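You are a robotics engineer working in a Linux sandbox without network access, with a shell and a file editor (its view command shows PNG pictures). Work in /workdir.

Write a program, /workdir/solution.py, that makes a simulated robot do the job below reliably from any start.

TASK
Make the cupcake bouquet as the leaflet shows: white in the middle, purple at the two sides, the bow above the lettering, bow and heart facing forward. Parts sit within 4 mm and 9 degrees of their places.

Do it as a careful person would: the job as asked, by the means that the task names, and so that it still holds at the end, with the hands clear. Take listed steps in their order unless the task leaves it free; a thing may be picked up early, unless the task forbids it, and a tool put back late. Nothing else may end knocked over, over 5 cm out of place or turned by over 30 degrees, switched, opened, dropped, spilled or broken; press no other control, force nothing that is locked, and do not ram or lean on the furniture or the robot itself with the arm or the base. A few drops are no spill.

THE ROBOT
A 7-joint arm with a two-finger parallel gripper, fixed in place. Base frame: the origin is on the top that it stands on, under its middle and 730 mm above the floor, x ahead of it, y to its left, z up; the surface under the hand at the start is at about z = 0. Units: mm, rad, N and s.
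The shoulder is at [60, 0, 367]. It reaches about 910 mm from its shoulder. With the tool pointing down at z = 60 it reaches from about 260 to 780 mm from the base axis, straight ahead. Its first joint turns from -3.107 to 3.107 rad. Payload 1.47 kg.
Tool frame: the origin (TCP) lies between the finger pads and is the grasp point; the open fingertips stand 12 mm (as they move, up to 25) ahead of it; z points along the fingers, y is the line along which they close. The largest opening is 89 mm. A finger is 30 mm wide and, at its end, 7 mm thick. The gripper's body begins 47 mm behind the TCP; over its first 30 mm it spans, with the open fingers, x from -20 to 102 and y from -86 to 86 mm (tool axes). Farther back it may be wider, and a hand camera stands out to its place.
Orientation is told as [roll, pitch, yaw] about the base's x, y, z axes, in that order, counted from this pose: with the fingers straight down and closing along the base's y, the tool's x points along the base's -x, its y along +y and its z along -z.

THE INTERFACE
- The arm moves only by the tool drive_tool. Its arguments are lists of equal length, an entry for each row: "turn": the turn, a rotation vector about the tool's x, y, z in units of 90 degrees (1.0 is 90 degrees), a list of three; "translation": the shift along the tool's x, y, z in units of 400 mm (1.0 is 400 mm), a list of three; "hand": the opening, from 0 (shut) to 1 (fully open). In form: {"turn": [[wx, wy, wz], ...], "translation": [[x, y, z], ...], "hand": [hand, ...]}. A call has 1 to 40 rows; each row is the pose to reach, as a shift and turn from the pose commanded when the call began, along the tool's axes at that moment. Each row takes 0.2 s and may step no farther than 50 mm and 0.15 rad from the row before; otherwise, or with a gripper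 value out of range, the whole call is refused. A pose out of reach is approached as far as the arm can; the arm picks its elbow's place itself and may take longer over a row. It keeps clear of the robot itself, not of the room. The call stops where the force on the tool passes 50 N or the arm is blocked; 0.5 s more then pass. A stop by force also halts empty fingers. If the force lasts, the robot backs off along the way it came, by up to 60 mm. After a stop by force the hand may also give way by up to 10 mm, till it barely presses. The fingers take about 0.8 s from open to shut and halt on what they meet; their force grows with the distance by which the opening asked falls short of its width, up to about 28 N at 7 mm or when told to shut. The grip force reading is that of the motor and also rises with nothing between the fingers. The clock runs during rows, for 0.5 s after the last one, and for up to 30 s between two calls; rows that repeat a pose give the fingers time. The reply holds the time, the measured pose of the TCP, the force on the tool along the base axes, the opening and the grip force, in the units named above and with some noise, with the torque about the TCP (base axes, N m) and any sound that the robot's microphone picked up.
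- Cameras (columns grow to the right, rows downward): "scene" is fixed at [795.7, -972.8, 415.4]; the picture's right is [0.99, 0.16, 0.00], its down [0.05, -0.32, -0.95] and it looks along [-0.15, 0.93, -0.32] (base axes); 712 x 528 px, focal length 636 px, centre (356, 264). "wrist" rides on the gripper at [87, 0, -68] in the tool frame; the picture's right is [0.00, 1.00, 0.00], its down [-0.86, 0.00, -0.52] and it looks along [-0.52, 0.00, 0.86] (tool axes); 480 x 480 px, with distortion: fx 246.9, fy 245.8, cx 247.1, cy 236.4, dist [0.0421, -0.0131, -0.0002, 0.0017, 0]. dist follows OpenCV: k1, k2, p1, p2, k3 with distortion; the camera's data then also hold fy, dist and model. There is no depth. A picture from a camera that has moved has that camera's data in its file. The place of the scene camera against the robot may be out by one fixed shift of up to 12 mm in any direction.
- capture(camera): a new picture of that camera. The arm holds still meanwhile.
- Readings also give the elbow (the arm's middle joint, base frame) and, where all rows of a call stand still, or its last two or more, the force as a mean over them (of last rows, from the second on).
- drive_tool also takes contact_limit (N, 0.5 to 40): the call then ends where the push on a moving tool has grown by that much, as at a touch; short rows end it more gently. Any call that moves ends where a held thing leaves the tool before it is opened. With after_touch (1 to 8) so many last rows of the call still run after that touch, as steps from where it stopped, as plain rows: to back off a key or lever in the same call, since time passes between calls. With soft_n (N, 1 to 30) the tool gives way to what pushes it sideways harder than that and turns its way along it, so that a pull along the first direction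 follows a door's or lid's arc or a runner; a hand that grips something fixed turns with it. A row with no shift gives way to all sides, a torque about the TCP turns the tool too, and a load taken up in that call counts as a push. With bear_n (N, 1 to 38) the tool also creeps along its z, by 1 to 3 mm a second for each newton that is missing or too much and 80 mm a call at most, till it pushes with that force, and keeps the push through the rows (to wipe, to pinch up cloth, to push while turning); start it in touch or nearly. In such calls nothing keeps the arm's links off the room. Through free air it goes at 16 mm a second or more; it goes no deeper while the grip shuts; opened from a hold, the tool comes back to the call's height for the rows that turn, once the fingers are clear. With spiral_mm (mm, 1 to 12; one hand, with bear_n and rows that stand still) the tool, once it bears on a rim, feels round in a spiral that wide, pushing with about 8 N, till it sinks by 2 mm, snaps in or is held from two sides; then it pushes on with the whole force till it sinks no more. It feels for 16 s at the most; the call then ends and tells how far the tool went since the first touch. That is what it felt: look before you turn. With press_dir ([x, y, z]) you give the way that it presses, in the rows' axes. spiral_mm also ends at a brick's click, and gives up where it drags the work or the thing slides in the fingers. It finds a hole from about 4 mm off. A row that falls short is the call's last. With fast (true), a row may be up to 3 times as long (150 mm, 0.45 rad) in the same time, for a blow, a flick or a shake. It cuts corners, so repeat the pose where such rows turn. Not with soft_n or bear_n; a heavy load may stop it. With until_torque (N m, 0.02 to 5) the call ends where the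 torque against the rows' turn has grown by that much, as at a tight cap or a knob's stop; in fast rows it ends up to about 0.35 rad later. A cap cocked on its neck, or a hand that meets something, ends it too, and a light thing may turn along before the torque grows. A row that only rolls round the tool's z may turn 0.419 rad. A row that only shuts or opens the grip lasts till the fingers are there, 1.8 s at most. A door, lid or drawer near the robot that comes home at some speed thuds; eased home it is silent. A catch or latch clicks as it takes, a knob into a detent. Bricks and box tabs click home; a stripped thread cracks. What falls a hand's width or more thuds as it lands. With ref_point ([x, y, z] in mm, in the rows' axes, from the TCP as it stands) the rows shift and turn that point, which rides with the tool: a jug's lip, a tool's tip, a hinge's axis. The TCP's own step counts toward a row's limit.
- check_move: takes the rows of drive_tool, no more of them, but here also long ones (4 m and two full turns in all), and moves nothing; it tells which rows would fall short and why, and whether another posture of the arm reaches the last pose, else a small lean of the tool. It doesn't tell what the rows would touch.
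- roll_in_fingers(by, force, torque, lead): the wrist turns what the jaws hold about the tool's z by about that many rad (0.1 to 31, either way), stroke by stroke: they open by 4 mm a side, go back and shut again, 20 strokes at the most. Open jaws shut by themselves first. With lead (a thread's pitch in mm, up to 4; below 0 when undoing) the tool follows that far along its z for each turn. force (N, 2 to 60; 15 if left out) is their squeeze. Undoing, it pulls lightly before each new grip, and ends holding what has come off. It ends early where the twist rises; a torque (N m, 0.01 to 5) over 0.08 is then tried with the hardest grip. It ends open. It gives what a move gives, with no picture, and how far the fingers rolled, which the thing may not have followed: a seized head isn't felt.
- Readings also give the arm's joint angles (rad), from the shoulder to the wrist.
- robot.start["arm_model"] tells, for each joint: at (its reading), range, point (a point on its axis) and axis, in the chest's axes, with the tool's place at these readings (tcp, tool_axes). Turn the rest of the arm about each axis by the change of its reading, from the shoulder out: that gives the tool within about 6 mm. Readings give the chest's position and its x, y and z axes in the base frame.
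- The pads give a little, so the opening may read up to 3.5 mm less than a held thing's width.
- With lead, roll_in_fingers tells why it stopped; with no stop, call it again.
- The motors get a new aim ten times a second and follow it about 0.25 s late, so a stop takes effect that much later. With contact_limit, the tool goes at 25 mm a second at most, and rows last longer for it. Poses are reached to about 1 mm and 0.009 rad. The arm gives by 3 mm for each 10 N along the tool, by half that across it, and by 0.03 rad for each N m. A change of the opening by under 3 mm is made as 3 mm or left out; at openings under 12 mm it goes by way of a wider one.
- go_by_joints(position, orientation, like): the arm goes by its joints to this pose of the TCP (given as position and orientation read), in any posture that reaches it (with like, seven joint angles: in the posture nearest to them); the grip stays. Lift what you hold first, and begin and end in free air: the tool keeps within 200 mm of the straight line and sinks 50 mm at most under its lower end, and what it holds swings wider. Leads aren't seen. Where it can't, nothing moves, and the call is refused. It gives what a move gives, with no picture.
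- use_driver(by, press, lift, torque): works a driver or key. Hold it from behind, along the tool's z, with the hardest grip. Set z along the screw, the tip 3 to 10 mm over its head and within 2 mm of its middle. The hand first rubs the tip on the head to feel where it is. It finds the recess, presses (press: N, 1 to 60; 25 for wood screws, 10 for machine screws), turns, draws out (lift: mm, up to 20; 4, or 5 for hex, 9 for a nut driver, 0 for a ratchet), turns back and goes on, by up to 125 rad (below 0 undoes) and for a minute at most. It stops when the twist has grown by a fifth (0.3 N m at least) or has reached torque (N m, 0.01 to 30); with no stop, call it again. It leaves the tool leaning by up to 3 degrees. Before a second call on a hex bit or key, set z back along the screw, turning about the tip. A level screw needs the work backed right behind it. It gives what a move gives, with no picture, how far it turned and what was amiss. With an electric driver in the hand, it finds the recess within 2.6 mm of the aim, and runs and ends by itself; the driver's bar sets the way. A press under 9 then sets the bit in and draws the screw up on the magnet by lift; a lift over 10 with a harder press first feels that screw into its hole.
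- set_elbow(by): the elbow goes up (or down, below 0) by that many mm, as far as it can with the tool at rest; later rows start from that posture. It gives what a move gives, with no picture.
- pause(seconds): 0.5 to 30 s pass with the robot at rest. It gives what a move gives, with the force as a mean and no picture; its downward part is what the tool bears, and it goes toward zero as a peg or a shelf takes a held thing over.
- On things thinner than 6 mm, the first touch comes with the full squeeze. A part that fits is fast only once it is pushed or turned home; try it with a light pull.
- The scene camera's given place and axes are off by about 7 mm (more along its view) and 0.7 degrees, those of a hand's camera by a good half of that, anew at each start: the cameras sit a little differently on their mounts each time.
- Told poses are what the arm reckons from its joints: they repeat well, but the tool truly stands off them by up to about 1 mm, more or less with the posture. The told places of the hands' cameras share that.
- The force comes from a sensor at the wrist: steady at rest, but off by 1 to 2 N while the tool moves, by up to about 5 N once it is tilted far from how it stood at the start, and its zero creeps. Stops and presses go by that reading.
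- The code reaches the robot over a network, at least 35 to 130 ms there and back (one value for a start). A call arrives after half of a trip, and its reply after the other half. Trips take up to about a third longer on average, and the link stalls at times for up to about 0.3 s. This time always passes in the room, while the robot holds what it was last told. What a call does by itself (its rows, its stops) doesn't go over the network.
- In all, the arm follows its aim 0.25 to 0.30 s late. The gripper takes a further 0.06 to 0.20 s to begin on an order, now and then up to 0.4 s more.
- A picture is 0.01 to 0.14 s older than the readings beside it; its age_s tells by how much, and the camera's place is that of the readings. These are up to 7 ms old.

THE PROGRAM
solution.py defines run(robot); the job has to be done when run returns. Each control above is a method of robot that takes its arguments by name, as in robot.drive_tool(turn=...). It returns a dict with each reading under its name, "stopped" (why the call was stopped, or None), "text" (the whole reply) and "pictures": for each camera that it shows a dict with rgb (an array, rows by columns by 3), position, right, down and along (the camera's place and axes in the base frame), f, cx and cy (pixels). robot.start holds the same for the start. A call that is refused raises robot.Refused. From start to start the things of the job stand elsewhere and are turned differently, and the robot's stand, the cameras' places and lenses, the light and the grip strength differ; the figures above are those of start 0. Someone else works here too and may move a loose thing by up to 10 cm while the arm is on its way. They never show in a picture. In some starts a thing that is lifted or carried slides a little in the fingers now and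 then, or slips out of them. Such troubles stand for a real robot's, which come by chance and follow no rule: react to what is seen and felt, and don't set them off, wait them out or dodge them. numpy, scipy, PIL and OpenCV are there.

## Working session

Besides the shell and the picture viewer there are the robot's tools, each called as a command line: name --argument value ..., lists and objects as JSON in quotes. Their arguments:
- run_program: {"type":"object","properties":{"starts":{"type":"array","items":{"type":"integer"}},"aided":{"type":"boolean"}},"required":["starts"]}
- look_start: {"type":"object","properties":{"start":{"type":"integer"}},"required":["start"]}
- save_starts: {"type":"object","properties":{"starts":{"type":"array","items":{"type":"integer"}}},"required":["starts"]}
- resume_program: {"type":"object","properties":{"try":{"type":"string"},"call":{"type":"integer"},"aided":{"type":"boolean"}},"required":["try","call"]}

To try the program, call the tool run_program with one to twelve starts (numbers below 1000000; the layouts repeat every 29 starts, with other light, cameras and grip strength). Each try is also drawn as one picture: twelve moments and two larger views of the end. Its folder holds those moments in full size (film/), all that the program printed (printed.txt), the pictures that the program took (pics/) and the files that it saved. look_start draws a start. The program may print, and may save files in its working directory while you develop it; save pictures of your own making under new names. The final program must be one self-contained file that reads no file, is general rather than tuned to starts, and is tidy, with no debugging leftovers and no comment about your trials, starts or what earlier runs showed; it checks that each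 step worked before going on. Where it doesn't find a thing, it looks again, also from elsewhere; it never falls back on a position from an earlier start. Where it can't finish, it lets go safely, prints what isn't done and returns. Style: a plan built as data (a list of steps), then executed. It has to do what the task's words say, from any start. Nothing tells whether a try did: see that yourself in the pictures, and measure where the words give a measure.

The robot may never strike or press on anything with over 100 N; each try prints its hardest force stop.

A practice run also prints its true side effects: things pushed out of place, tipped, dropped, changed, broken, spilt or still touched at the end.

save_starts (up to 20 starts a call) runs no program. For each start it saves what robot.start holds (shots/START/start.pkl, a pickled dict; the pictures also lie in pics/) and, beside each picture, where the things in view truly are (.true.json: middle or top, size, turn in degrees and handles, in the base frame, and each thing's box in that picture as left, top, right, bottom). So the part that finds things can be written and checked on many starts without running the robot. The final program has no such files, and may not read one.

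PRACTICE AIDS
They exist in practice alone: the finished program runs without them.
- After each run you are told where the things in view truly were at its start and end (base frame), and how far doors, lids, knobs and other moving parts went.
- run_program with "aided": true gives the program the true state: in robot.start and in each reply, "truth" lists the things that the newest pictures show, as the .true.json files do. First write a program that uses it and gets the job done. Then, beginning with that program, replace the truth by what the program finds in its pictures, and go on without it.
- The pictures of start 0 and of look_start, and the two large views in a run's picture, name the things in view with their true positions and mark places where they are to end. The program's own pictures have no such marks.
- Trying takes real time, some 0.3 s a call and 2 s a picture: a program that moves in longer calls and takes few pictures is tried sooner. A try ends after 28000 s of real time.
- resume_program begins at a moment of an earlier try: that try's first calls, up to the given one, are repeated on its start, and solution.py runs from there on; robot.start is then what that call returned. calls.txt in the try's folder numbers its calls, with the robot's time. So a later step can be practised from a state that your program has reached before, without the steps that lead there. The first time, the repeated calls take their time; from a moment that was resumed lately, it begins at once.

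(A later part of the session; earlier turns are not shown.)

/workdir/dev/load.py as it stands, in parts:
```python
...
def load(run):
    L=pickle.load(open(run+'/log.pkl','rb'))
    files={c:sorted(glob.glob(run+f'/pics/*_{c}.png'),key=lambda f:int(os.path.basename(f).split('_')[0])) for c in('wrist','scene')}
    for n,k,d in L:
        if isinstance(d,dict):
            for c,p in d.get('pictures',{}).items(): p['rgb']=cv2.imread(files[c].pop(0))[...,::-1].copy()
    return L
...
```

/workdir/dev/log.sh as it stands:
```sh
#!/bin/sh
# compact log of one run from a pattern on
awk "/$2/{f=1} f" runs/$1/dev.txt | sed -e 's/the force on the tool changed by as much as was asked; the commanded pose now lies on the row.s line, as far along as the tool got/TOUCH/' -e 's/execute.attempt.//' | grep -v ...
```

run_program --starts '[76,79,82,77,62,78]' --aided true

```text
start 76: the program ran to its end; ended at 776 s after 604 calls; force stops 0; side effects: none; picture: runs/048_start76/film.png
truly, at the start (base frame, mm): bouquet pot middle [351.0, -438.0, 59.0], turned -83.0 degrees; green stem cup middle [797.0, -230.0, 27.0], turned 172.0 degrees; green stem cup middle [722.0, -264.0, 23.0], turned 92.0 degrees; green stem cup middle [665.0, -309.0, 29.0], turned -177.0 degrees; green stem cup middle [591.0, -239.0, 29.0], turned -177.0 degrees; green stem cup middle [521.0, -243.0, 29.0], turned -177.0 degrees; green stem cup middle [501.0, -410.0, 19.0], turned -78.0 degrees; green stem cup middle [562.0, -313.0, 27.0], turned 172.0 degrees; white rose cupcake middle [116.0, -212.0, 28.0], turned 80.0 degrees; purple rose cupcake middle [23.0, -325.0, 26.0], turned 96.0 degrees; pink rose cupcake middle [185.0, -224.0, 28.0], turned 174.0 degrees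; pink rose cupcake middle [-22.0, -189.0, 28.0], turned -139.0 degrees; purple rose cupcake middle [173.0, -297.0, 28.0], turned -92.0 degrees; pink rose cupcake middle [47.0, -201.0, 28.0], turned -45.0 degrees; pink rose cupcake middle [136.0, -411.0, 24.0], turned -147.0 degrees; pink bow pick middle [734.0, -305.0, 55.0], turned -177.0 degrees
truly, at the end (base frame, mm): bouquet pot middle [351.0, -438.0, 59.0], turned -83.0 degrees; green stem cup middle [797.0, -230.0, 27.0], turned 172.0 degrees; green stem cup middle [722.0, -264.0, 23.0], turned 92.0 degrees; green stem cup middle [665.0, -309.0, 29.0], turned -177.0 degrees; green stem cup middle [591.0, -239.0, 29.0], turned -177.0 degrees; green stem cup middle [521.0, -243.0, 29.0], turned -177.0 degrees; green stem cup middle [501.0, -410.0, 19.0], turned -78.0 degrees; green stem cup middle [562.0, -313.0, 27.0], turned 172.0 degrees; white rose cupcake middle [117.0, -213.0, 28.0], turned 79.0 degrees; purple rose cupcake middle [23.0, -328.0, 26.0], turned 95.0 degrees; pink rose cupcake middle [185.0, -224.0, 28.0], turned 173.0 degrees; pink rose cupcake middle [-20.0, -188.0, 28.0], turned -137.0 degrees; purple rose cupcake middle [173.0, -299.0, 28.0], turned -90.0 degrees; pink rose cupcake middle [49.0, -200.0, 28.0], turned -45.0 degrees; pink rose cupcake middle [138.0, -412.0, 24.0], turned -150.0 degrees; pink bow pick middle [734.0, -305.0, 55.0], turned -177.0 degrees
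B [ 173. -296.] chatter **.***.*.*** max 4.9 first 44.1 1.4 last 43.8 1.1 extra 2
F [  25. -323.] chatter *****...*... max 3.2 first 45.6 1.2 last 45.0 2.0 extra 1
G [ 137. -411.] chatter **..**.**..* max 4.7 first 44.9 1.4 last 44.6 1.3 extra 4
H [  49. -200.] chatter .*..***.*..* max 6.1 first 45.2 1.8 last 44.2 2.2 extra 6
I [ 185. -223.] chatter **..**..***. max 14.2 first 46.0 0.6 last 45.6 1.0 extra 5
J [ -20. -188.] chatter ......**.... max 1.7 first 46.0 1.4 last 45.7 1.2 extra 1
A [ 116. -212.] chatter *.*.*.*.**.* max 12.6 first 44.5 1.6 last 44.2 1.6 extra 9

start 79: the program ran to its end; ended at 775 s after 599 calls; force stops 0; side effects: none; picture: runs/048_start79/film.png
truly, at the start (base frame, mm): bouquet pot middle [373.0, -149.0, 59.0], turned -87.0 degrees; green stem cup middle [787.0, -200.0, 27.0], turned 149.0 degrees; green stem cup middle [660.0, -188.0, 20.0], turned 170.0 degrees; green stem cup middle [662.0, -289.0, 29.0], turned 176.0 degrees; green stem cup middle [598.0, -12.0, 19.0], turned 5.0 degrees; green stem cup middle [544.0, -101.0, 19.0], turned -162.0 degrees; green stem cup middle [522.0, -280.0, 29.0], turned 176.0 degrees; green stem cup middle [592.0, -285.0, 29.0], turned 176.0 degrees; white rose cupcake middle [170.0, -186.0, 28.0], turned 90.0 degrees; purple rose cupcake middle [78.0, -310.0, 26.0], turned 39.0 degrees; pink rose cupcake middle [240.0, -186.0, 28.0], turned -176.0 degrees; pink rose cupcake middle [-59.0, -242.0, 24.0], turned 111.0 degrees; purple rose cupcake middle [240.0, -260.0, 28.0], turned -82.0 degrees; pink rose cupcake middle [100.0, -186.0, 28.0], turned -35.0 degrees; pink rose cupcake middle [246.0, -362.0, 24.0], turned -157.0 degrees; pink bow pick middle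 [732.0, -294.0, 55.0], turned 176.0 degrees
truly, at the end (base frame, mm): bouquet pot middle [373.0, -149.0, 59.0], turned -87.0 degrees; green stem cup middle [598.0, -12.0, 19.0], turned 5.0 degrees; green stem cup middle [544.0, -101.0, 19.0], turned -162.0 degrees; green stem cup middle [522.0, -280.0, 29.0], turned 176.0 degrees; white rose cupcake middle [168.0, -186.0, 28.0], turned 90.0 degrees; purple rose cupcake middle [77.0, -312.0, 26.0], turned 42.0 degrees; pink rose cupcake middle [240.0, -185.0, 28.0], turned -177.0 degrees; pink rose cupcake middle [-55.0, -160.0, 24.0], turned 110.0 degrees; purple rose cupcake middle [241.0, -260.0, 28.0], turned -79.0 degrees; pink rose cupcake middle [100.0, -182.0, 28.0], turned -31.0 degrees; pink rose cupcake middle [246.0, -362.0, 24.0], turned -154.0 degrees; cake board middle [135.0, -222.0, 2.0], turned -180.0 degrees; leaflet middle [139.0, -554.0, 133.0], turned -170.0 degrees
H [ 239. -258.] chatter .***.****.*. max 4.9 first 43.6 2.5 last 43.5 2.0 extra 3
I [  77. -308.] chatter ..**...*.... max 18.2 first 45.5 1.7 last 45.5 1.0 extra 1
J [ -58. -241.] chatter ....**..*..* max 15.8 first 46.4 1.1 last 46.1 1.2 extra 3
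A [ 244. -361.] chatter ..*.*.*****. max 19.3 first 44.4 2.3 last 44.1 1.2 extra 8
B [ 101. -184.] chatter .***.*.*.*** max 7.6 first 43.6 2.3 last 44.0 1.0 extra 2
F [ 241. -185.] chatter ............ max 2.2 first 45.1 1.2 last 45.2 1.0 extra 0
G [ 169. -186.] chatter ...*.**.**.. max 6.1 first 44.0 2.6 last 44.6 1.9 extra 5

start 82: the program ran to its end; ended at 758 s after 603 calls; force stops 0; side effects: none; picture: runs/048_start82/film.png
truly, at the start (base frame, mm): bouquet pot middle [298.0, 211.0, 59.0], turned -96.0 degrees; green stem cup middle [124.0, 502.0, 19.0], turned 87.0 degrees; green stem cup middle [102.0, 370.0, 19.0], turned -91.0 degrees; green stem cup middle [405.0, 522.0, 29.0], turned -89.0 degrees; green stem cup middle [332.0, 452.0, 29.0], turned -89.0 degrees; green stem cup middle [102.0, 275.0, 19.0], turned -91.0 degrees; green stem cup middle [407.0, 382.0, 29.0], turned -89.0 degrees; green stem cup middle [406.0, 452.0, 29.0], turned -89.0 degrees; white rose cupcake middle [234.0, -39.0, 28.0], turned 177.0 degrees; purple rose cupcake middle [404.0, -108.0, 24.0], turned 10.0 degrees; pink rose cupcake middle [237.0, 31.0, 28.0], turned -89.0 degrees; pink rose cupcake middle [272.0, -234.0, 26.0], turned 172.0 degrees; purple rose cupcake middle [361.0, 55.0, 26.0], turned 73.0 degrees; pink rose cupcake middle [230.0, -108.0, 28.0], turned 52.0 degrees; pink rose cupcake middle [439.0, -29.0, 24.0], turned 80.0 degrees; pink bow pick middle [405.0, 592.0, 55.0], turned -89.0 degrees
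truly, at the end (base frame, mm): bouquet pot middle [298.0, 211.0, 59.0], turned -96.0 degrees; green stem cup middle [124.0, 502.0, 19.0], turned 87.0 degrees; green stem cup middle [102.0, 370.0, 19.0], turned -91.0 degrees; green stem cup middle [405.0, 522.0, 29.0], turned -89.0 degrees; green stem cup middle [332.0, 452.0, 29.0], turned -89.0 degrees; green stem cup middle [102.0, 275.0, 19.0], turned -91.0 degrees; green stem cup middle [407.0, 382.0, 29.0], turned -89.0 degrees; green stem cup middle [406.0, 452.0, 29.0], turned -89.0 degrees; white rose cupcake middle [233.0, -39.0, 28.0], turned 177.0 degrees; purple rose cupcake middle [406.0, -108.0, 24.0], turned 10.0 degrees; pink rose cupcake middle [235.0, 32.0, 28.0], turned -89.0 degrees; pink rose cupcake middle [273.0, -234.0, 24.0], turned 170.0 degrees; purple rose cupcake middle [361.0, 55.0, 26.0], turned 72.0 degrees; pink rose cupcake middle [230.0, -107.0, 28.0], turned 53.0 degrees; pink rose cupcake middle [439.0, -28.0, 24.0], turned 81.0 degrees; pink bow pick middle [405.0, 592.0, 55.0], turned -89.0 degrees
I [358.  55.] chatter .....*.*...* max 13.0 first 45.6 1.5 last 45.5 1.4 extra 1
J [ 403. -106.] chatter ******.***.. max 12.7 first 47.2 0.7 last 46.3 1.3 extra 5
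A [ 271. -232.] chatter ..*..*....** max 19.6 first 42.4 3.8 last 44.1 1.6 extra 4
B [236.  31.] chatter ********.*** max 19.7 first 43.5 2.6 last 44.0 2.1 extra 10
F [438. -29.] chatter *****.*****. max 6.6 first 46.1 1.1 last 45.4 1.5 extra 5
G [ 230. -108.] chatter .....**..*.* max 3.4 first 43.3 3.1 last 44.7 1.4 extra 0
H [233. -37.] chatter *.*********. max 18.3 first 45.6 1.2 last 44.6 1.6 extra 3

start 77: the program ran to its end; ended at 557 s after 439 calls; force stops 0; side effects: none; picture: runs/048_start77/film.png
truly, at the start (base frame, mm): bouquet pot middle [461.0, -60.0, 59.0], turned -141.0 degrees; green stem cup middle [661.0, 315.0, 20.0], turned 35.0 degrees; green stem cup middle [616.0, 218.0, 29.0], turned -135.0 degrees; green stem cup middle [642.0, 132.0, 23.0], turned -16.0 degrees; green stem cup middle [566.0, 169.0, 29.0], turned -135.0 degrees; green stem cup middle [355.0, 183.0, 19.0], turned 33.0 degrees; green stem cup middle [569.0, 67.0, 29.0], turned -135.0 degrees; green stem cup middle [665.0, -23.0, 19.0], turned -61.0 degrees; white rose cupcake middle [219.0, -129.0, 28.0], turned 129.0 degrees; purple rose cupcake middle [197.0, -256.0, 28.0], turned -96.0 degrees; pink rose cupcake middle [273.0, -85.0, 28.0], turned -137.0 degrees; pink rose cupcake middle [110.0, -217.0, 28.0], turned -90.0 degrees; purple rose cupcake middle [346.0, -181.0, 27.0], turned -7.0 degrees; pink rose cupcake middle [164.0, -173.0, 28.0], turned 4.0 degrees; pink rose cupcake middle [320.0, -294.0, 24.0], turned 67.0 degrees; pink bow pick middle [718.0, 216.0, 55.0], turned -135.0 degrees
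truly, at the end (base frame, mm): bouquet pot middle [461.0, -60.0, 59.0], turned -141.0 degrees; green stem cup middle [661.0, 315.0, 20.0], turned 35.0 degrees; green stem cup middle [616.0, 218.0, 29.0], turned -135.0 degrees; green stem cup middle [642.0, 132.0, 23.0], turned -16.0 degrees; green stem cup middle [566.0, 169.0, 29.0], turned -135.0 degrees; green stem cup middle [355.0, 183.0, 19.0], turned 33.0 degrees; green stem cup middle [569.0, 67.0, 29.0], turned -135.0 degrees; green stem cup middle [665.0, -23.0, 19.0], turned -61.0 degrees; white rose cupcake middle [219.0, -129.0, 28.0], turned 129.0 degrees; purple rose cupcake middle [197.0, -254.0, 28.0], turned -95.0 degrees; pink rose cupcake middle [297.0, -129.0, 28.0], turned -137.0 degrees; pink rose cupcake middle [110.0, -216.0, 28.0], turned -91.0 degrees; purple rose cupcake middle [347.0, -180.0, 27.0], turned -5.0 degrees; pink rose cupcake middle [164.0, -172.0, 28.0], turned 5.0 degrees; pink rose cupcake middle [319.0, -294.0, 24.0], turned 69.0 degrees; pink bow pick middle [718.0, 216.0, 55.0], turned -135.0 degrees
A [ 197. -253.] chatter ............ max 3.4 first 44.3 2.8 last 44.2 2.3 extra 0
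B [ 345. -179.] chatter .*.*.*...*** max 7.8 first 44.3 2.0 last 43.8 2.4 extra 8
F the pink cupcake is not where it was
G [ 110. -216.] chatter .*.....*.... max 19.5 first 45.3 2.1 last 45.2 1.9 extra 3
H [ 166. -170.] chatter ***.**...... max 18.6 first 45.3 1.7 last 44.3 2.3 extra 3
I [ 318. -293.] chatter *.....*..*.. max 7.1 first 45.3 1.4 last 45.8 1.1 extra 5
J the white cupcake is not where it was

start 62: the program ran to its end; ended at 810 s after 649 calls; force stops 0; side effects: none; picture: runs/048_start62/film.png
truly, at the start (base frame, mm): bouquet pot middle [317.0, 241.0, 59.0], turned -79.0 degrees; green stem cup middle [158.0, 710.0, 27.0], turned 109.0 degrees; green stem cup middle [109.0, 639.0, 20.0], turned -135.0 degrees; green stem cup middle [196.0, 551.0, 29.0], turned -105.0 degrees; green stem cup middle [91.0, 546.0, 27.0], turned -34.0 degrees; green stem cup middle [160.0, 274.0, 19.0], turned 88.0 degrees; green stem cup middle [321.0, 385.0, 19.0], turned 178.0 degrees; green stem cup middle [349.0, 466.0, 19.0], turned -129.0 degrees; purple rose cupcake middle [267.0, -73.0, 28.0], turned -130.0 degrees; pink rose cupcake middle [66.0, 247.0, 24.0], turned 154.0 degrees; purple rose cupcake middle [261.0, 66.0, 28.0], turned 11.0 degrees; pink rose cupcake middle [264.0, -4.0, 28.0], turned 105.0 degrees; pink bow pick middle [214.0, 619.0, 55.0], turned -105.0 degrees; red heart pick middle [234.0, 691.0, 76.0], turned -105.0 degrees; stem board middle [161.0, 560.0, 15.0], turned -105.0 degrees
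truly, at the end (base frame, mm): bouquet pot middle [317.0, 241.0, 59.0], turned -79.0 degrees; green stem cup middle [158.0, 710.0, 27.0], turned 109.0 degrees; green stem cup middle [109.0, 639.0, 20.0], turned -135.0 degrees; green stem cup middle [196.0, 551.0, 29.0], turned -105.0 degrees; green stem cup middle [91.0, 546.0, 27.0], turned -34.0 degrees; green stem cup middle [160.0, 274.0, 19.0], turned 88.0 degrees; green stem cup middle [321.0, 385.0, 19.0], turned 178.0 degrees; green stem cup middle [349.0, 466.0, 19.0], turned -129.0 degrees; white rose cupcake middle [181.0, -12.0, 28.0], turned -173.0 degrees; purple rose cupcake middle [266.0, -73.0, 28.0], turned -129.0 degrees; pink rose cupcake middle [68.0, 247.0, 24.0], turned 156.0 degrees; pink rose cupcake middle [250.0, -164.0, 28.0], turned -93.0 degrees; purple rose cupcake middle [259.0, 65.0, 28.0], turned 13.0 degrees; pink rose cupcake middle [189.0, -75.0, 28.0], turned 56.0 degrees; pink rose cupcake middle [262.0, -5.0, 28.0], turned 105.0 degrees; pink bow pick middle [214.0, 619.0, 55.0], turned -105.0 degrees
F [259.  66.] chatter *.***.****** max 13.7 first 46.1 1.4 last 45.8 1.2 extra 10
G [266. -72.] chatter *..**....*** max 13.8 first 44.9 1.7 last 45.0 1.4 extra 9
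H [ 67. 245.] chatter ************ max 15.4 first 45.1 1.3 last 44.7 1.5 extra 15
I [ 251. -164.] chatter ..*.*......* max 2.4 first 45.1 1.6 last 45.6 1.0 extra 3
J [263.  -5.] chatter *..*..**.**. max 5.2 first 46.8 0.3 last 46.5 0.7 extra 8
A [192. -76.] chatter *......**... max 4.4 first 43.9 2.2 last 44.2 2.2 extra 4
B [190.  -8.] chatter ***.******** max 15.8 first 44.4 2.5 last 44.4 1.8 extra 22

start 78: the program ran to its end; ended at 770 s after 608 calls; force stops 0; side effects: none; picture: runs/048_start78/film.png
truly, at the start (base frame, mm): bouquet pot middle [397.0, -415.0, 59.0], turned 174.0 degrees; green stem cup middle [706.0, -145.0, 19.0], turned 74.0 degrees; green stem cup middle [690.0, -281.0, 29.0], turned -180.0 degrees; green stem cup middle [690.0, -355.0, 29.0], turned -180.0 degrees; green stem cup middle [620.0, -281.0, 29.0], turned -180.0 degrees; green stem cup middle [550.0, -281.0, 29.0], turned -180.0 degrees; green stem cup middle [565.0, -448.0, 19.0], turned 165.0 degrees; green stem cup middle [590.0, -545.0, 19.0], turned 88.0 degrees; white rose cupcake middle [125.0, -267.0, 28.0], turned 98.0 degrees; purple rose cupcake middle [124.0, -494.0, 24.0], turned -72.0 degrees; pink rose cupcake middle [194.0, -257.0, 28.0], turned -168.0 degrees; pink rose cupcake middle [-50.0, -343.0, 27.0], turned 100.0 degrees; purple rose cupcake middle [204.0, -330.0, 28.0], turned -74.0 degrees; pink rose cupcake middle [55.0, -277.0, 28.0], turned -27.0 degrees; pink rose cupcake middle [221.0, -517.0, 24.0], turned 120.0 degrees; pink bow pick middle [760.0, -355.0, 55.0], turned -180.0 degrees
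truly, at the end (base frame, mm): bouquet pot middle [397.0, -415.0, 59.0], turned 174.0 degrees; green stem cup middle [706.0, -145.0, 19.0], turned 74.0 degrees; green stem cup middle [690.0, -281.0, 29.0], turned -180.0 degrees; green stem cup middle [690.0, -355.0, 29.0], turned -180.0 degrees; green stem cup middle [620.0, -281.0, 29.0], turned -180.0 degrees; green stem cup middle [550.0, -281.0, 29.0], turned -180.0 degrees; green stem cup middle [565.0, -448.0, 19.0], turned 165.0 degrees; green stem cup middle [590.0, -545.0, 19.0], turned 88.0 degrees; white rose cupcake middle [125.0, -267.0, 28.0], turned 101.0 degrees; purple rose cupcake middle [124.0, -493.0, 24.0], turned -68.0 degrees; pink rose cupcake middle [194.0, -256.0, 28.0], turned -169.0 degrees; pink rose cupcake middle [-51.0, -343.0, 27.0], turned 102.0 degrees; purple rose cupcake middle [204.0, -330.0, 28.0], turned -72.0 degrees; pink rose cupcake middle [55.0, -275.0, 28.0], turned -29.0 degrees; pink rose cupcake middle [222.0, -519.0, 24.0], turned 122.0 degrees; pink bow pick middle [760.0, -355.0, 55.0], turned -180.0 degrees
A [ 205. -329.] chatter .**.....*.*. max 9.2 first 44.5 2.4 last 44.2 1.7 extra 7
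B [ 124. -493.] chatter ............ max 2.8 first 43.7 2.4 last 44.1 1.8 extra 0
F [  56. -276.] chatter ............ max 2.5 first 45.2 1.5 last 45.5 1.3 extra 0
G [ 193. -256.] chatter ..**.*.**... max 9.3 first 45.2 2.2 last 45.1 1.6 extra 10
H [ -49. -344.] chatter ..........*. max 2.8 first 44.9 1.8 last 44.8 1.9 extra 0
I [ 222. -516.] chatter ...*..**.*** max 18.3 first 46.0 1.0 last 45.9 0.6 extra 9
J [ 124. -267.] chatter *.*..**..*.. max 15.3 first 45.6 1.2 last 46.5 0.6 extra 6
```

```bash
cd /workdir && dev/log.sh 047_start76 "^c214" 48 190; python3 - <<'E'
import pickle
L=pickle.load(open('runs/047_start76/log.pkl','rb'))
print(L[0][2]['truth'][8:15])
for i in range(249,286):
    nm,k,d=L[i]
    if nm!='capture': print(i,nm,d['tag'][-45:],d['position'],d['opening'],d['grip_force'],d['force'],(d['stopped'] or '')[:30], d.get('sound'))
E
```

```text
c214 p69 insert [stem cup@middle] -> True (0.7s)
   seat stem cup middle 1 score 0.52 tilt 0.3 0.4 [-0.24 -0.02  0.27] 
c215 p70 check_seat [stem cup@middle [V]] -> None (0.0s)
   grip cost 5.6 w 48 open 64 lean 15 [-1.2   0.15 -0.02  2.55  0.05  0.66  0.23]
c219 p71 sight [<purple cupcake [ 173.6 -297.    32.2] t0.1> [V]] -> 0.67 (0.1s)
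c222 p72 sight [<purple cupcake [ 173.4 -296.5   31.6] t0.1> [V V]] -> 0.64 (0.2s)
   held 0.32 42.5 3.8 [ 0.26 -0.05  0.26] [-0.    0.07 -0.  ] NOTE
   held 0.31 42.5 3.1 [ 0.18 -0.1   0.19] [-0.   -0.28  0.  ] NOTE
   pot 0.74 [-0.28 -0.15 -0.22  0.01  0.01 -0.08]
   held 0.27 42.5 3.8 [ 0.15 -0.03  0.15] [-0.01 -0.37  0.01] NOTE
   pot 0.68 [-0.19 -0.21 -0.24  0.01  0.   -0.09]
   held 0.54 42.5 3.6 [-0.03 -0.11 -0.03] [-0.02  2.76 -0.01] 
c239 p76 insert [purple cupcake@left] -> True (1.8s)
   seat purple cupcake left 1 score 0.67 tilt 3.6 3.7 [-0.6   0.97  1.27] 
c240 p77 check_seat [purple cupcake@left [V]] -> None (0.0s)
   grip cost 5.6 w 48 open 64 lean 15 [-1.8   0.32  0.04  2.31  0.09  0.88  0.17]
c244 p78 sight [<purple cupcake [  25.1 -322.5   28.8] t0.0> [V]] -> 0.60 (0.2s)
c247 p79 sight [<purple cupcake [  25.1 -322.7   28.7] t0.0> [V V]] -> 0.64 (0.2s)
250 STOP fetch/take/close_on/grip stopped in row 1: the held thing left the tool; the commanded pose is now the measured one None [-0.1, -0.4, 1.0]
   held 0.74 43.7 2.1 [ 2.52  0.4  -1.07] [ -0.02 -11.26   0.07] NOTE
   held 0.68 43.7 2.8 [-0.   0.1  0. ] [0.02 0.36 0.01] 
c261 p81 put_down [[]] -> None (0.4s)
c261 p81 insert [purple cupcake@right] RAISED Trouble('the purple cupcake needs another grip')
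c261 p81 attempt [purple cupcake@right] RAISED Trouble('the purple cupcake needs another grip')
   grip cost 5.7 w 48 open 64 lean 15 [-0.62  0.3   0.06  2.35 -0.24  0.74 -0.36]
c264 p82 sight [<purple cupcake [ 354.1 -225.1   27.4] t0.0> [V]] -> 0.63 (0.1s)
c267 p83 sight [<purple cupcake [ 353.1 -224.5   26.9] t0.1> [V V]] -> 0.69 (0.2s)
271 STOP fetch/take/close_on/grip stopped in row 1: the held thing left the tool; the commanded pose is now the measured one None [-0.1, 0.0, -0.1]
   held 0.62 43.7 1.8 [0.1  0.11 0.11] [ 0.03 -2.41  0.01] 
   held 0.65 43.7 0.9 [-0.31 -0.01 -0.31] [ 0.09 -1.2  -0.01] 
   pot 0.73 [ 0.1   0.07 -0.02  0.01  0.    0.02]
   held 0.55 43.7 1.7 [-0.29  0.11 -0.3 ] [ 0.07 -1.04 -0.  ] 
   pot 0.72 [-0.04  0.25 -0.09 -0.   -0.   -0.04]
   held 0.56 43.7 1.5 [0.21 0.09 0.22] [ 0.02  0.85 -0.  ] 
c285 p87 insert [purple cupcake@right] -> True (1.5s)
   seat purple cupcake right 1 score 0.73 tilt 2.7 2.7 [-0.07 -1.84 -1.61] 
c286 p88 check_seat [purple cupcake@right [V]] -> None (0.0s)
   grip cost 4.7 w 48 open 64 lean -0 [-1.46  0.28  0.09  2.39 -0.13  0.52 -0.5 ]
c289 p89 sight [<pink cupcake [ 137.2 -411.4   28.4] t0.1> [V]] -> 0.63 (0.1s)
c292 p90 sight [<pink cupcake [ 137.  -411.2   27.8] t0.1> [V V]] -> 0.57 (1.0s)
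296 STOP fetch/take/close_on/grip stopped in row 1: the held thing left the tool; the commanded pose is now the measured one None [-0.3, -0.4, 0.3]
   held 0.56 43.7 2.0 [-0.14  0.05 -0.15] [ 0.04 -3.17  0.02] 
   held 0.65 43.7 1.5 [ 0.04 -0.25  0.04] [ 0.08 -0.83  0.03] 
   pot 0.55 [-0.31  0.18 -0.04  0.   -0.    0.28]
   held 0.51 43.7 1.8 [ 0.05 -0.08  0.05] [ 0.04 -0.3   0.02] 
   pot 0.47 [-0.22  0.32 -0.02  0.    0.    0.31]
   held 0.64 43.7 1.7 [-0.06 -0.31 -0.06] [ 0.04 -0.58  0.01] 
c311 p94 insert [pink cupcake@back left] -> True (1.6s)
[{'name': 'white rose cupcake', 'centre': [116.0, -212.0, 28.0], 'size': [50.0, 50.0, 48.0], 'yaw': 80.0, 'tilt': 0, 'foot_top_z': [4.0, 52.0]}, {'name': 'purple rose cupcake', 'centre': [23.0, -325.0, 26.0], 'size': [50.0, 50.0, 48.0], 'yaw': 96.0, 'tilt': 8, 'foot_top_z': [-2.0, 54.0]}, {'name': 'pink rose cupcake', 'centre': [185.0, -224.0, 28.0], 'size': [50.0, 50.0, 48.0], 'yaw': 174.0, 'tilt': 0, 'foot_top_z': [4.0, 52.0]}, {'name': 'pink rose cupcake', 'centre': [-22.0, -189.0, 28.0], 'size': [50.0, 50.0, 48.0], 'yaw': -139.0, 'tilt': 0, 'foot_top_z': [4.0, 52.0]}, {'name': 'purple rose cupcake', 'centre': [173.0, -297.0, 28.0], 'size': [50.0, 50.0, 48.0], 'yaw': -92.0, 'tilt': 0, 'foot_top_z': [4.0, 52.0]}, {'name': 'pink rose cupcake', 'centre': [47.0, -201.0, 28.0], 'size': [50.0, 50.0, 48.0], 'yaw': -45.0, 'tilt': 0, 'foot_top_z': [4.0, 52.0]}, {'name': 'pink rose cupcake', 'centre': [136.0, -411.0, 24.0], 'size': [50.0, 50.0, 48.0], 'yaw': -147.0, 'tilt': 0, 'foot_top_z': [0.0, 48.0]}]
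249 drive_tool execute/attempt/fetch/take/close_on/grip [23.5, -326.4, 44.6] 46.8 1.8 [-0.1, -0.4, 1.7]  None
250 drive_tool execute/attempt/fetch/take/close_on/grip [23.7, -326.2, 44.1] 45.2 8.9 [-0.1, -0.4, 1.0] stopped in row 1: the held thi None
251 pause attempt/fetch/take/close_on/await_steady_grip [23.6, -326.4, 44.3] 43.7 2.2 [-0.2, -0.3, 0.5]  None
252 pause attempt/fetch/take/close_on/await_steady_grip [23.6, -326.4, 44.3] 43.7 2.4 [-0.1, -0.3, 0.6]  None
253 pause attempt/fetch/take/close_on/await_steady_grip [23.6, -326.4, 44.3] 43.7 1.8 [-0.1, -0.3, 0.6]  None
254 drive_tool execute/attempt/fetch/take/withdraw/slide [23.8, -325.8, 94.2] 43.7 2.1 [-0.1, -0.1, 0.2]  None
256 go_by_joints ver_over/go_to_work/go/travel/<genexpr>/swing [360.2, -232.5, 173.0] 43.7 2.1 [-0.1, -0.3, -0.4]  None
257 go_by_joints ver_over/go_to_work/go/travel/<genexpr>/swing [352.1, -223.8, 112.9] 43.7 2.8 [0.0, -0.3, -0.2]  None
259 drive_tool xecute/attempt/insert/put_down/let_down/slide [351.9, -222.9, 42.8] 43.7 2.4 [0.0, -0.4, 0.6]  None
260 drive_tool attempt/insert/put_down/let_down/release/grip [351.9, -222.9, 42.7] 57.3 0.0 [0.0, -0.4, 0.4]  None
261 drive_tool tempt/insert/put_down/let_down/withdraw/slide [351.9, -222.1, 112.2] 57.3 0.0 [-0.1, -0.2, 0.4]  None
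262 drive_tool execute/attempt/fetch/take/approach/grip [351.9, -222.4, 112.8] 64.0 0.0 [-0.1, -0.4, 0.4]  None
263 go_by_joints approach/go_to_work/go/travel/<genexpr>/swing [375.2, -223.5, 110.2] 64.0 0.2 [-0.1, -0.3, 0.1]  None
265 drive_tool execute/attempt/fetch/take/close_on/slide [370.3, -224.9, 86.1] 64.0 0.1 [-0.2, 0.0, -0.1]  None
266 drive_tool execute/attempt/fetch/take/close_on/slide [358.5, -224.4, 42.9] 64.0 0.0 [-0.1, -0.1, 0.0]  None
268 drive_tool execute/attempt/fetch/take/close_on/slide [356.8, -224.4, 42.1] 64.0 0.1 [-0.1, 0.0, 0.1]  None
269 drive_tool execute/attempt/fetch/take/close_on/grip [356.8, -224.3, 42.0] 51.9 0.1 [-0.1, 0.1, 0.0]  None
270 drive_tool execute/attempt/fetch/take/close_on/grip [357.0, -224.3, 42.4] 46.0 1.6 [-0.1, 0.0, 0.9]  None
271 drive_tool execute/attempt/fetch/take/close_on/grip [357.1, -224.3, 42.1] 43.7 1.6 [-0.1, 0.0, -0.1] stopped in row 1: the held thi None
272 pause attempt/fetch/take/close_on/await_steady_grip [357.2, -224.3, 42.2] 43.7 1.2 [-0.1, 0.0, -0.1]  None
273 pause attempt/fetch/take/close_on/await_steady_grip [357.1, -224.3, 42.2] 43.7 1.2 [-0.1, 0.0, -0.1]  None
274 drive_tool execute/attempt/fetch/take/withdraw/slide [357.4, -223.8, 92.1] 43.7 1.8 [-0.1, -0.3, -0.6]  None
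276 go_by_joints ver_over/go_to_work/go/travel/<genexpr>/swing [493.7, -367.7, 565.6] 43.7 1.7 [1.1, -0.3, 0.8]  None
277 go_by_joints ver_over/go_to_work/go/travel/<genexpr>/swing [370.2, -552.7, 206.5] 43.7 0.9 [-0.5, -0.2, -0.1]  None
279 drive_tool execute/attempt/insert/slide [367.9, -528.6, 167.4] 43.7 1.7 [-0.4, -0.3, -0.2]  None
281 drive_tool execute/attempt/insert/slide [367.8, -525.6, 159.6] 43.7 1.1 [-0.2, -0.4, 0.0]  None
282 drive_tool execute/attempt/insert/lower_into/slide [366.9, -519.6, 144.2] 43.7 1.5 [-0.2, -0.4, -0.3]  None
284 drive_tool execute/attempt/insert/release/grip [366.6, -519.4, 144.0] 57.3 0.0 [-0.2, -0.4, 0.2]  None
285 drive_tool execute/attempt/insert/withdraw/slide [370.5, -547.2, 209.4] 57.3 0.1 [-0.5, -0.1, -0.2]  None
```

View /workdir/runs/047_start76/film.png

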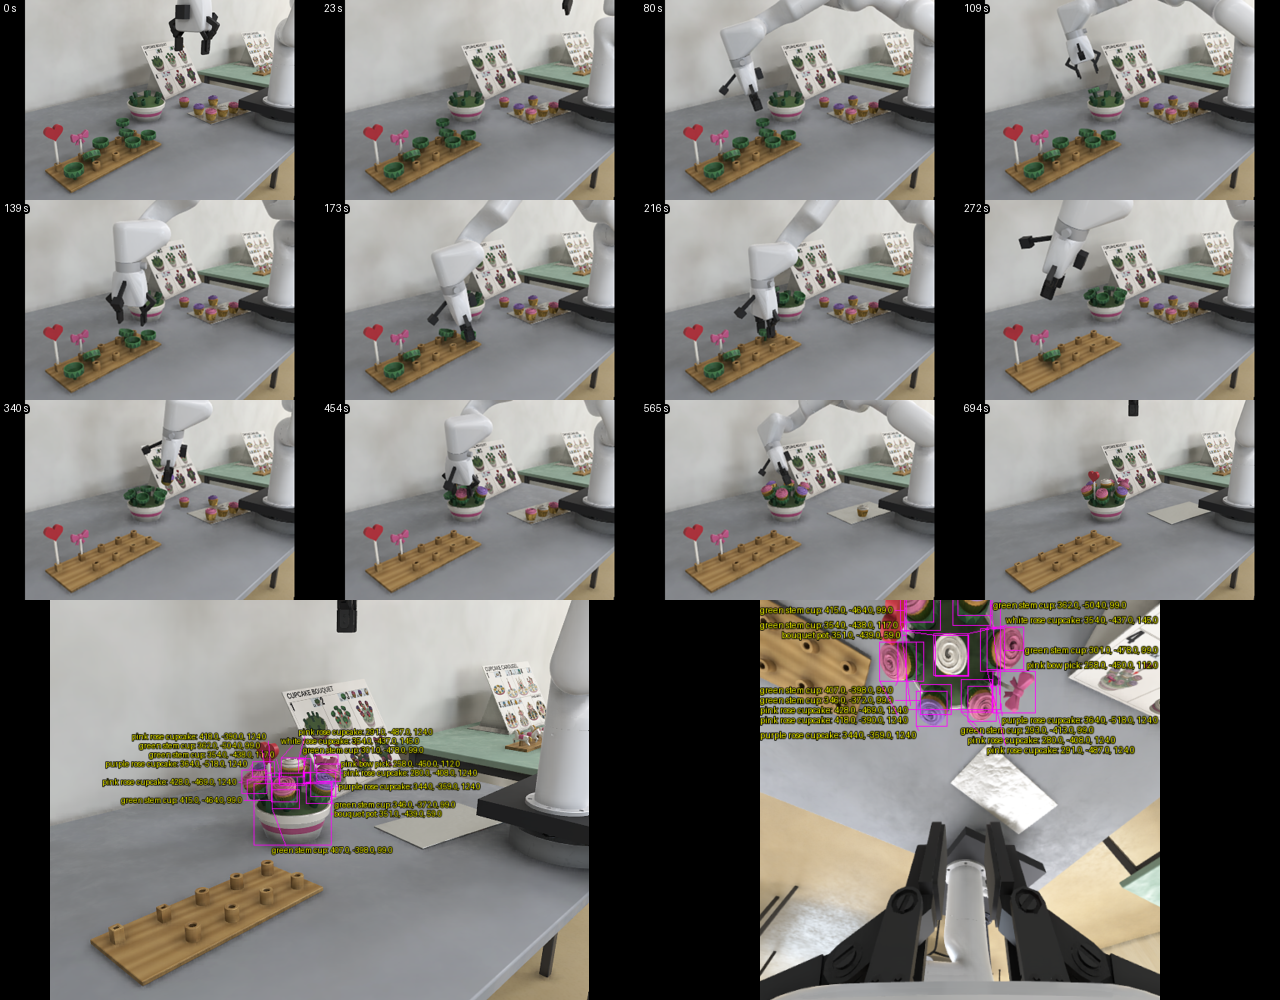

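```bash
cd /workdir && ls runs/047_start76/pics | sed -n '70,80p' | tr '\n' ' '; ls runs/047_start76/pics | tail -5;  ls runs/047_start76/film; grep -E "seat (pink|white|purple)" runs/047_start76/dev.txt
```

```text
110_wrist.png 113_wrist.json 113_wrist.png 116_wrist.json 116_wrist.png 119_wrist.json 119_wrist.png 123_wrist.json 123_wrist.png 126_wrist.json 126_wrist.png 524_wrist.png
526_wrist.json
526_wrist.png
528_wrist.json
528_wrist.png
00_0s.png
01_23s.png
02_80s.png
03_109s.png
04_139s.png
05_173s.png
06_216s.png
07_272s.png
08_340s.png
09_454s.png
10_565s.png
11_694s.png
   seat purple cupcake left 1 score 0.67 tilt 3.6 3.7 [-0.6   0.97  1.27] 
   seat purple cupcake right 1 score 0.73 tilt 2.7 2.7 [-0.07 -1.84 -1.61] 
   seat pink cupcake back left 1 score 0.55 tilt 6.6 6.6 [-0.03 -1.31  2.46] 
   seat pink cupcake back right 1 score 0.61 tilt 3.9 3.9 [-0.28 -0.32 -0.17] 
   seat pink cupcake front left 1 score 0.68 tilt 3.8 3.8 [-0.65 -1.21 -1.36] 
   seat pink cupcake front right 1 score 0.81 tilt 1.0 1.0 [ 0.05 -0.52 -0.05] 
   seat white cupcake middle 1 score 0.73 tilt 0.8 0.8 [-1.    0.95 -0.33] 
   seat purple cupcake left 3 score 0.65 tilt 2.4 2.5 [-0.76 -0.86  0.15] 
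   seat purple cupcake right 3 score 0.67 tilt 1.5 1.5 [ 0.41 -0.68 -0.35] 
   seat pink cupcake back left 3 score 0.72 tilt 3.2 3.2 [ 0.5  -1.24  0.53] 
   seat pink cupcake back right 3 score 0.58 tilt 2.9 3.0 [-0.51 -0.4  -0.49] 
   seat pink cupcake front left 3 score 0.60 tilt 2.8 2.8 [ 0.19 -0.82 -0.84] 
   seat pink cupcake front right 3 score 0.64 tilt 2.2 2.2 [ 0.26 -0.56 -0.1 ] 
   seat white cupcake middle 3 score 0.69 tilt 3.8 3.9 [-0.31  0.67 -0.16] 
```

```bash
cd /workdir && printf 'def run(robot):\n    robot.pause(seconds=0.5)\n' > solution.py; sed -n '240,242p;312,314p;421,423p' runs/047_start76/calls.txt | cut -c1-120
```

```text
240 353.4 s drive_tool
241 356.0 s go_by_joints
242 357.8 s go_by_joints
312 458.2 s drive_tool
313 459.6 s go_by_joints
314 460.9 s go_by_joints
421 606.8 s drive_tool
422 608.5 s go_by_joints
423 608.6 s capture
```

resume_program --try "047_start76" --call 368

```text
start 76: the program ran to its end; ended at 532 s after 1 calls; force stops 0; side effects: none; picture: runs/049_start76/film.png
truly, at the start (base frame, mm): bouquet pot middle [351.0, -438.0, 59.0], turned -83.0 degrees; green stem cup middle [797.0, -230.0, 27.0], turned 172.0 degrees; green stem cup middle [722.0, -264.0, 23.0], turned 92.0 degrees; green stem cup middle [665.0, -309.0, 29.0], turned -177.0 degrees; green stem cup middle [591.0, -239.0, 29.0], turned -177.0 degrees; green stem cup middle [521.0, -243.0, 29.0], turned -177.0 degrees; green stem cup middle [501.0, -410.0, 19.0], turned -78.0 degrees; green stem cup middle [562.0, -313.0, 27.0], turned 172.0 degrees; white rose cupcake middle [116.0, -212.0, 28.0], turned 80.0 degrees; purple rose cupcake middle [23.0, -325.0, 26.0], turned 96.0 degrees; pink rose cupcake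 middle [185.0, -224.0, 28.0], turned 174.0 degrees; pink rose cupcake middle [-22.0, -189.0, 28.0], turned -139.0 degrees; purple rose cupcake middle [173.0, -297.0, 28.0], turned -92.0 degrees; pink rose cupcake middle [47.0, -201.0, 28.0], turned -45.0 degrees; pink rose cupcake middle [136.0, -411.0, 24.0], turned -147.0 degrees; pink bow pick middle [734.0, -305.0, 55.0], turned -177.0 degrees
truly, at the end (base frame, mm): bouquet pot middle [351.0, -439.0, 59.0], turned -83.0 degrees; green stem cup middle [302.0, -478.0, 99.0], turned 15.0 degrees; green stem cup middle [354.0, -438.0, 117.0], turned 5.0 degrees; green stem cup middle [415.0, -464.0, 99.0], turned -152.0 degrees; green stem cup middle [407.0, -398.0, 99.0], turned 101.0 degrees; green stem cup middle [346.0, -372.0, 99.0], turned 174.0 degrees; green stem cup middle [362.0, -504.0, 99.0], turned 3.0 degrees; white rose cupcake middle [116.0, -212.0, 28.0], turned 80.0 degrees; purple rose cupcake middle [364.0, -518.0, 124.0], turned -117.0 degrees; pink rose cupcake middle [427.0, -470.0, 124.0], turned 49.0 degrees; pink rose cupcake middle [281.0, -408.0, 124.0], turned -57.0 degrees; purple rose cupcake middle [345.0, -359.0, 124.0], turned -64.0 degrees; pink rose cupcake middle [47.0, -201.0, 28.0], turned -45.0 degrees; pink rose cupcake middle [418.0, -390.0, 124.0], turned -80.0 degrees; pink bow pick middle [734.0, -305.0, 55.0], turned -177.0 degrees; red heart pick middle [809.0, -301.0, 76.0], turned -177.0 degrees
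```

resume_program --try "047_start76" --call 382

```text
start 76: the program ran to its end; ended at 549 s after 1 calls; force stops 0; side effects: cb cake6 is still touched; picture: runs/050_start76/film.png
truly, at the start (base frame, mm): bouquet pot middle [351.0, -438.0, 59.0], turned -83.0 degrees; green stem cup middle [797.0, -230.0, 27.0], turned 172.0 degrees; green stem cup middle [722.0, -264.0, 23.0], turned 92.0 degrees; green stem cup middle [665.0, -309.0, 29.0], turned -177.0 degrees; green stem cup middle [591.0, -239.0, 29.0], turned -177.0 degrees; green stem cup middle [521.0, -243.0, 29.0], turned -177.0 degrees; green stem cup middle [501.0, -410.0, 19.0], turned -78.0 degrees; green stem cup middle [562.0, -313.0, 27.0], turned 172.0 degrees; white rose cupcake middle [116.0, -212.0, 28.0], turned 80.0 degrees; purple rose cupcake middle [23.0, -325.0, 26.0], turned 96.0 degrees; pink rose cupcake middle [185.0, -224.0, 28.0], turned 174.0 degrees; pink rose cupcake middle [-22.0, -189.0, 28.0], turned -139.0 degrees; purple rose cupcake middle [173.0, -297.0, 28.0], turned -92.0 degrees; pink rose cupcake middle [47.0, -201.0, 28.0], turned -45.0 degrees; pink rose cupcake middle [136.0, -411.0, 24.0], turned -147.0 degrees; pink bow pick middle [734.0, -305.0, 55.0], turned -177.0 degrees
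truly, at the end (base frame, mm): bouquet pot middle [351.0, -439.0, 59.0], turned -83.0 degrees; green stem cup middle [302.0, -478.0, 99.0], turned 15.0 degrees; green stem cup middle [354.0, -438.0, 117.0], turned 5.0 degrees; green stem cup middle [415.0, -464.0, 99.0], turned -152.0 degrees; green stem cup middle [407.0, -398.0, 99.0], turned 101.0 degrees; green stem cup middle [346.0, -372.0, 99.0], turned 174.0 degrees; green stem cup middle [362.0, -504.0, 99.0], turned 3.0 degrees; green stem cup middle [293.0, -412.0, 99.0], turned 76.0 degrees; white rose cupcake middle [116.0, -212.0, 28.0], turned 80.0 degrees; purple rose cupcake middle [364.0, -518.0, 124.0], turned -117.0 degrees; pink rose cupcake middle [427.0, -470.0, 124.0], turned 49.0 degrees; pink rose cupcake middle [281.0, -408.0, 124.0], turned -57.0 degrees; purple rose cupcake middle [345.0, -359.0, 124.0], turned -64.0 degrees; pink rose cupcake middle [263.0, -496.0, 248.0], turned 55.0 degrees; pink rose cupcake middle [418.0, -390.0, 124.0], turned -80.0 degrees; pink bow pick middle [734.0, -305.0, 55.0], turned -177.0 degrees
```

resume_program --try "047_start76" --call 410

```text
start 76: the program ran to its end; ended at 584 s after 1 calls; force stops 0; side effects: cb cake1 is still touched; picture: runs/051_start76/film.png
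truly, at the start (base frame, mm): bouquet pot middle [351.0, -438.0, 59.0], turned -83.0 degrees; green stem cup middle [797.0, -230.0, 27.0], turned 172.0 degrees; green stem cup middle [722.0, -264.0, 23.0], turned 92.0 degrees; green stem cup middle [665.0, -309.0, 29.0], turned -177.0 degrees; green stem cup middle [591.0, -239.0, 29.0], turned -177.0 degrees; green stem cup middle [521.0, -243.0, 29.0], turned -177.0 degrees; green stem cup middle [501.0, -410.0, 19.0], turned -78.0 degrees; green stem cup middle [562.0, -313.0, 27.0], turned 172.0 degrees; white rose cupcake middle [116.0, -212.0, 28.0], turned 80.0 degrees; purple rose cupcake middle [23.0, -325.0, 26.0], turned 96.0 degrees; pink rose cupcake middle [185.0, -224.0, 28.0], turned 174.0 degrees; pink rose cupcake middle [-22.0, -189.0, 28.0], turned -139.0 degrees; purple rose cupcake middle [173.0, -297.0, 28.0], turned -92.0 degrees; pink rose cupcake middle [47.0, -201.0, 28.0], turned -45.0 degrees; pink rose cupcake middle [136.0, -411.0, 24.0], turned -147.0 degrees; pink bow pick middle [734.0, -305.0, 55.0], turned -177.0 degrees
truly, at the end (base frame, mm): bouquet pot middle [351.0, -439.0, 59.0], turned -83.0 degrees; green stem cup middle [302.0, -478.0, 99.0], turned 15.0 degrees; green stem cup middle [354.0, -438.0, 117.0], turned 5.0 degrees; green stem cup middle [415.0, -464.0, 99.0], turned -152.0 degrees; green stem cup middle [407.0, -398.0, 99.0], turned 101.0 degrees; green stem cup middle [346.0, -372.0, 99.0], turned 174.0 degrees; green stem cup middle [362.0, -504.0, 99.0], turned 3.0 degrees; white rose cupcake middle [136.0, -287.0, 210.0], turned 80.0 degrees; purple rose cupcake middle [364.0, -518.0, 124.0], turned -117.0 degrees; pink rose cupcake middle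 [427.0, -470.0, 124.0], turned 49.0 degrees; pink rose cupcake middle [281.0, -408.0, 124.0], turned -57.0 degrees; purple rose cupcake middle [345.0, -359.0, 124.0], turned -64.0 degrees; pink rose cupcake middle [291.0, -487.0, 124.0], turned 62.0 degrees; pink rose cupcake middle [418.0, -390.0, 124.0], turned -80.0 degrees; pink bow pick middle [734.0, -305.0, 55.0], turned -177.0 degrees; red heart pick middle [809.0, -301.0, 76.0], turned -177.0 degrees
```

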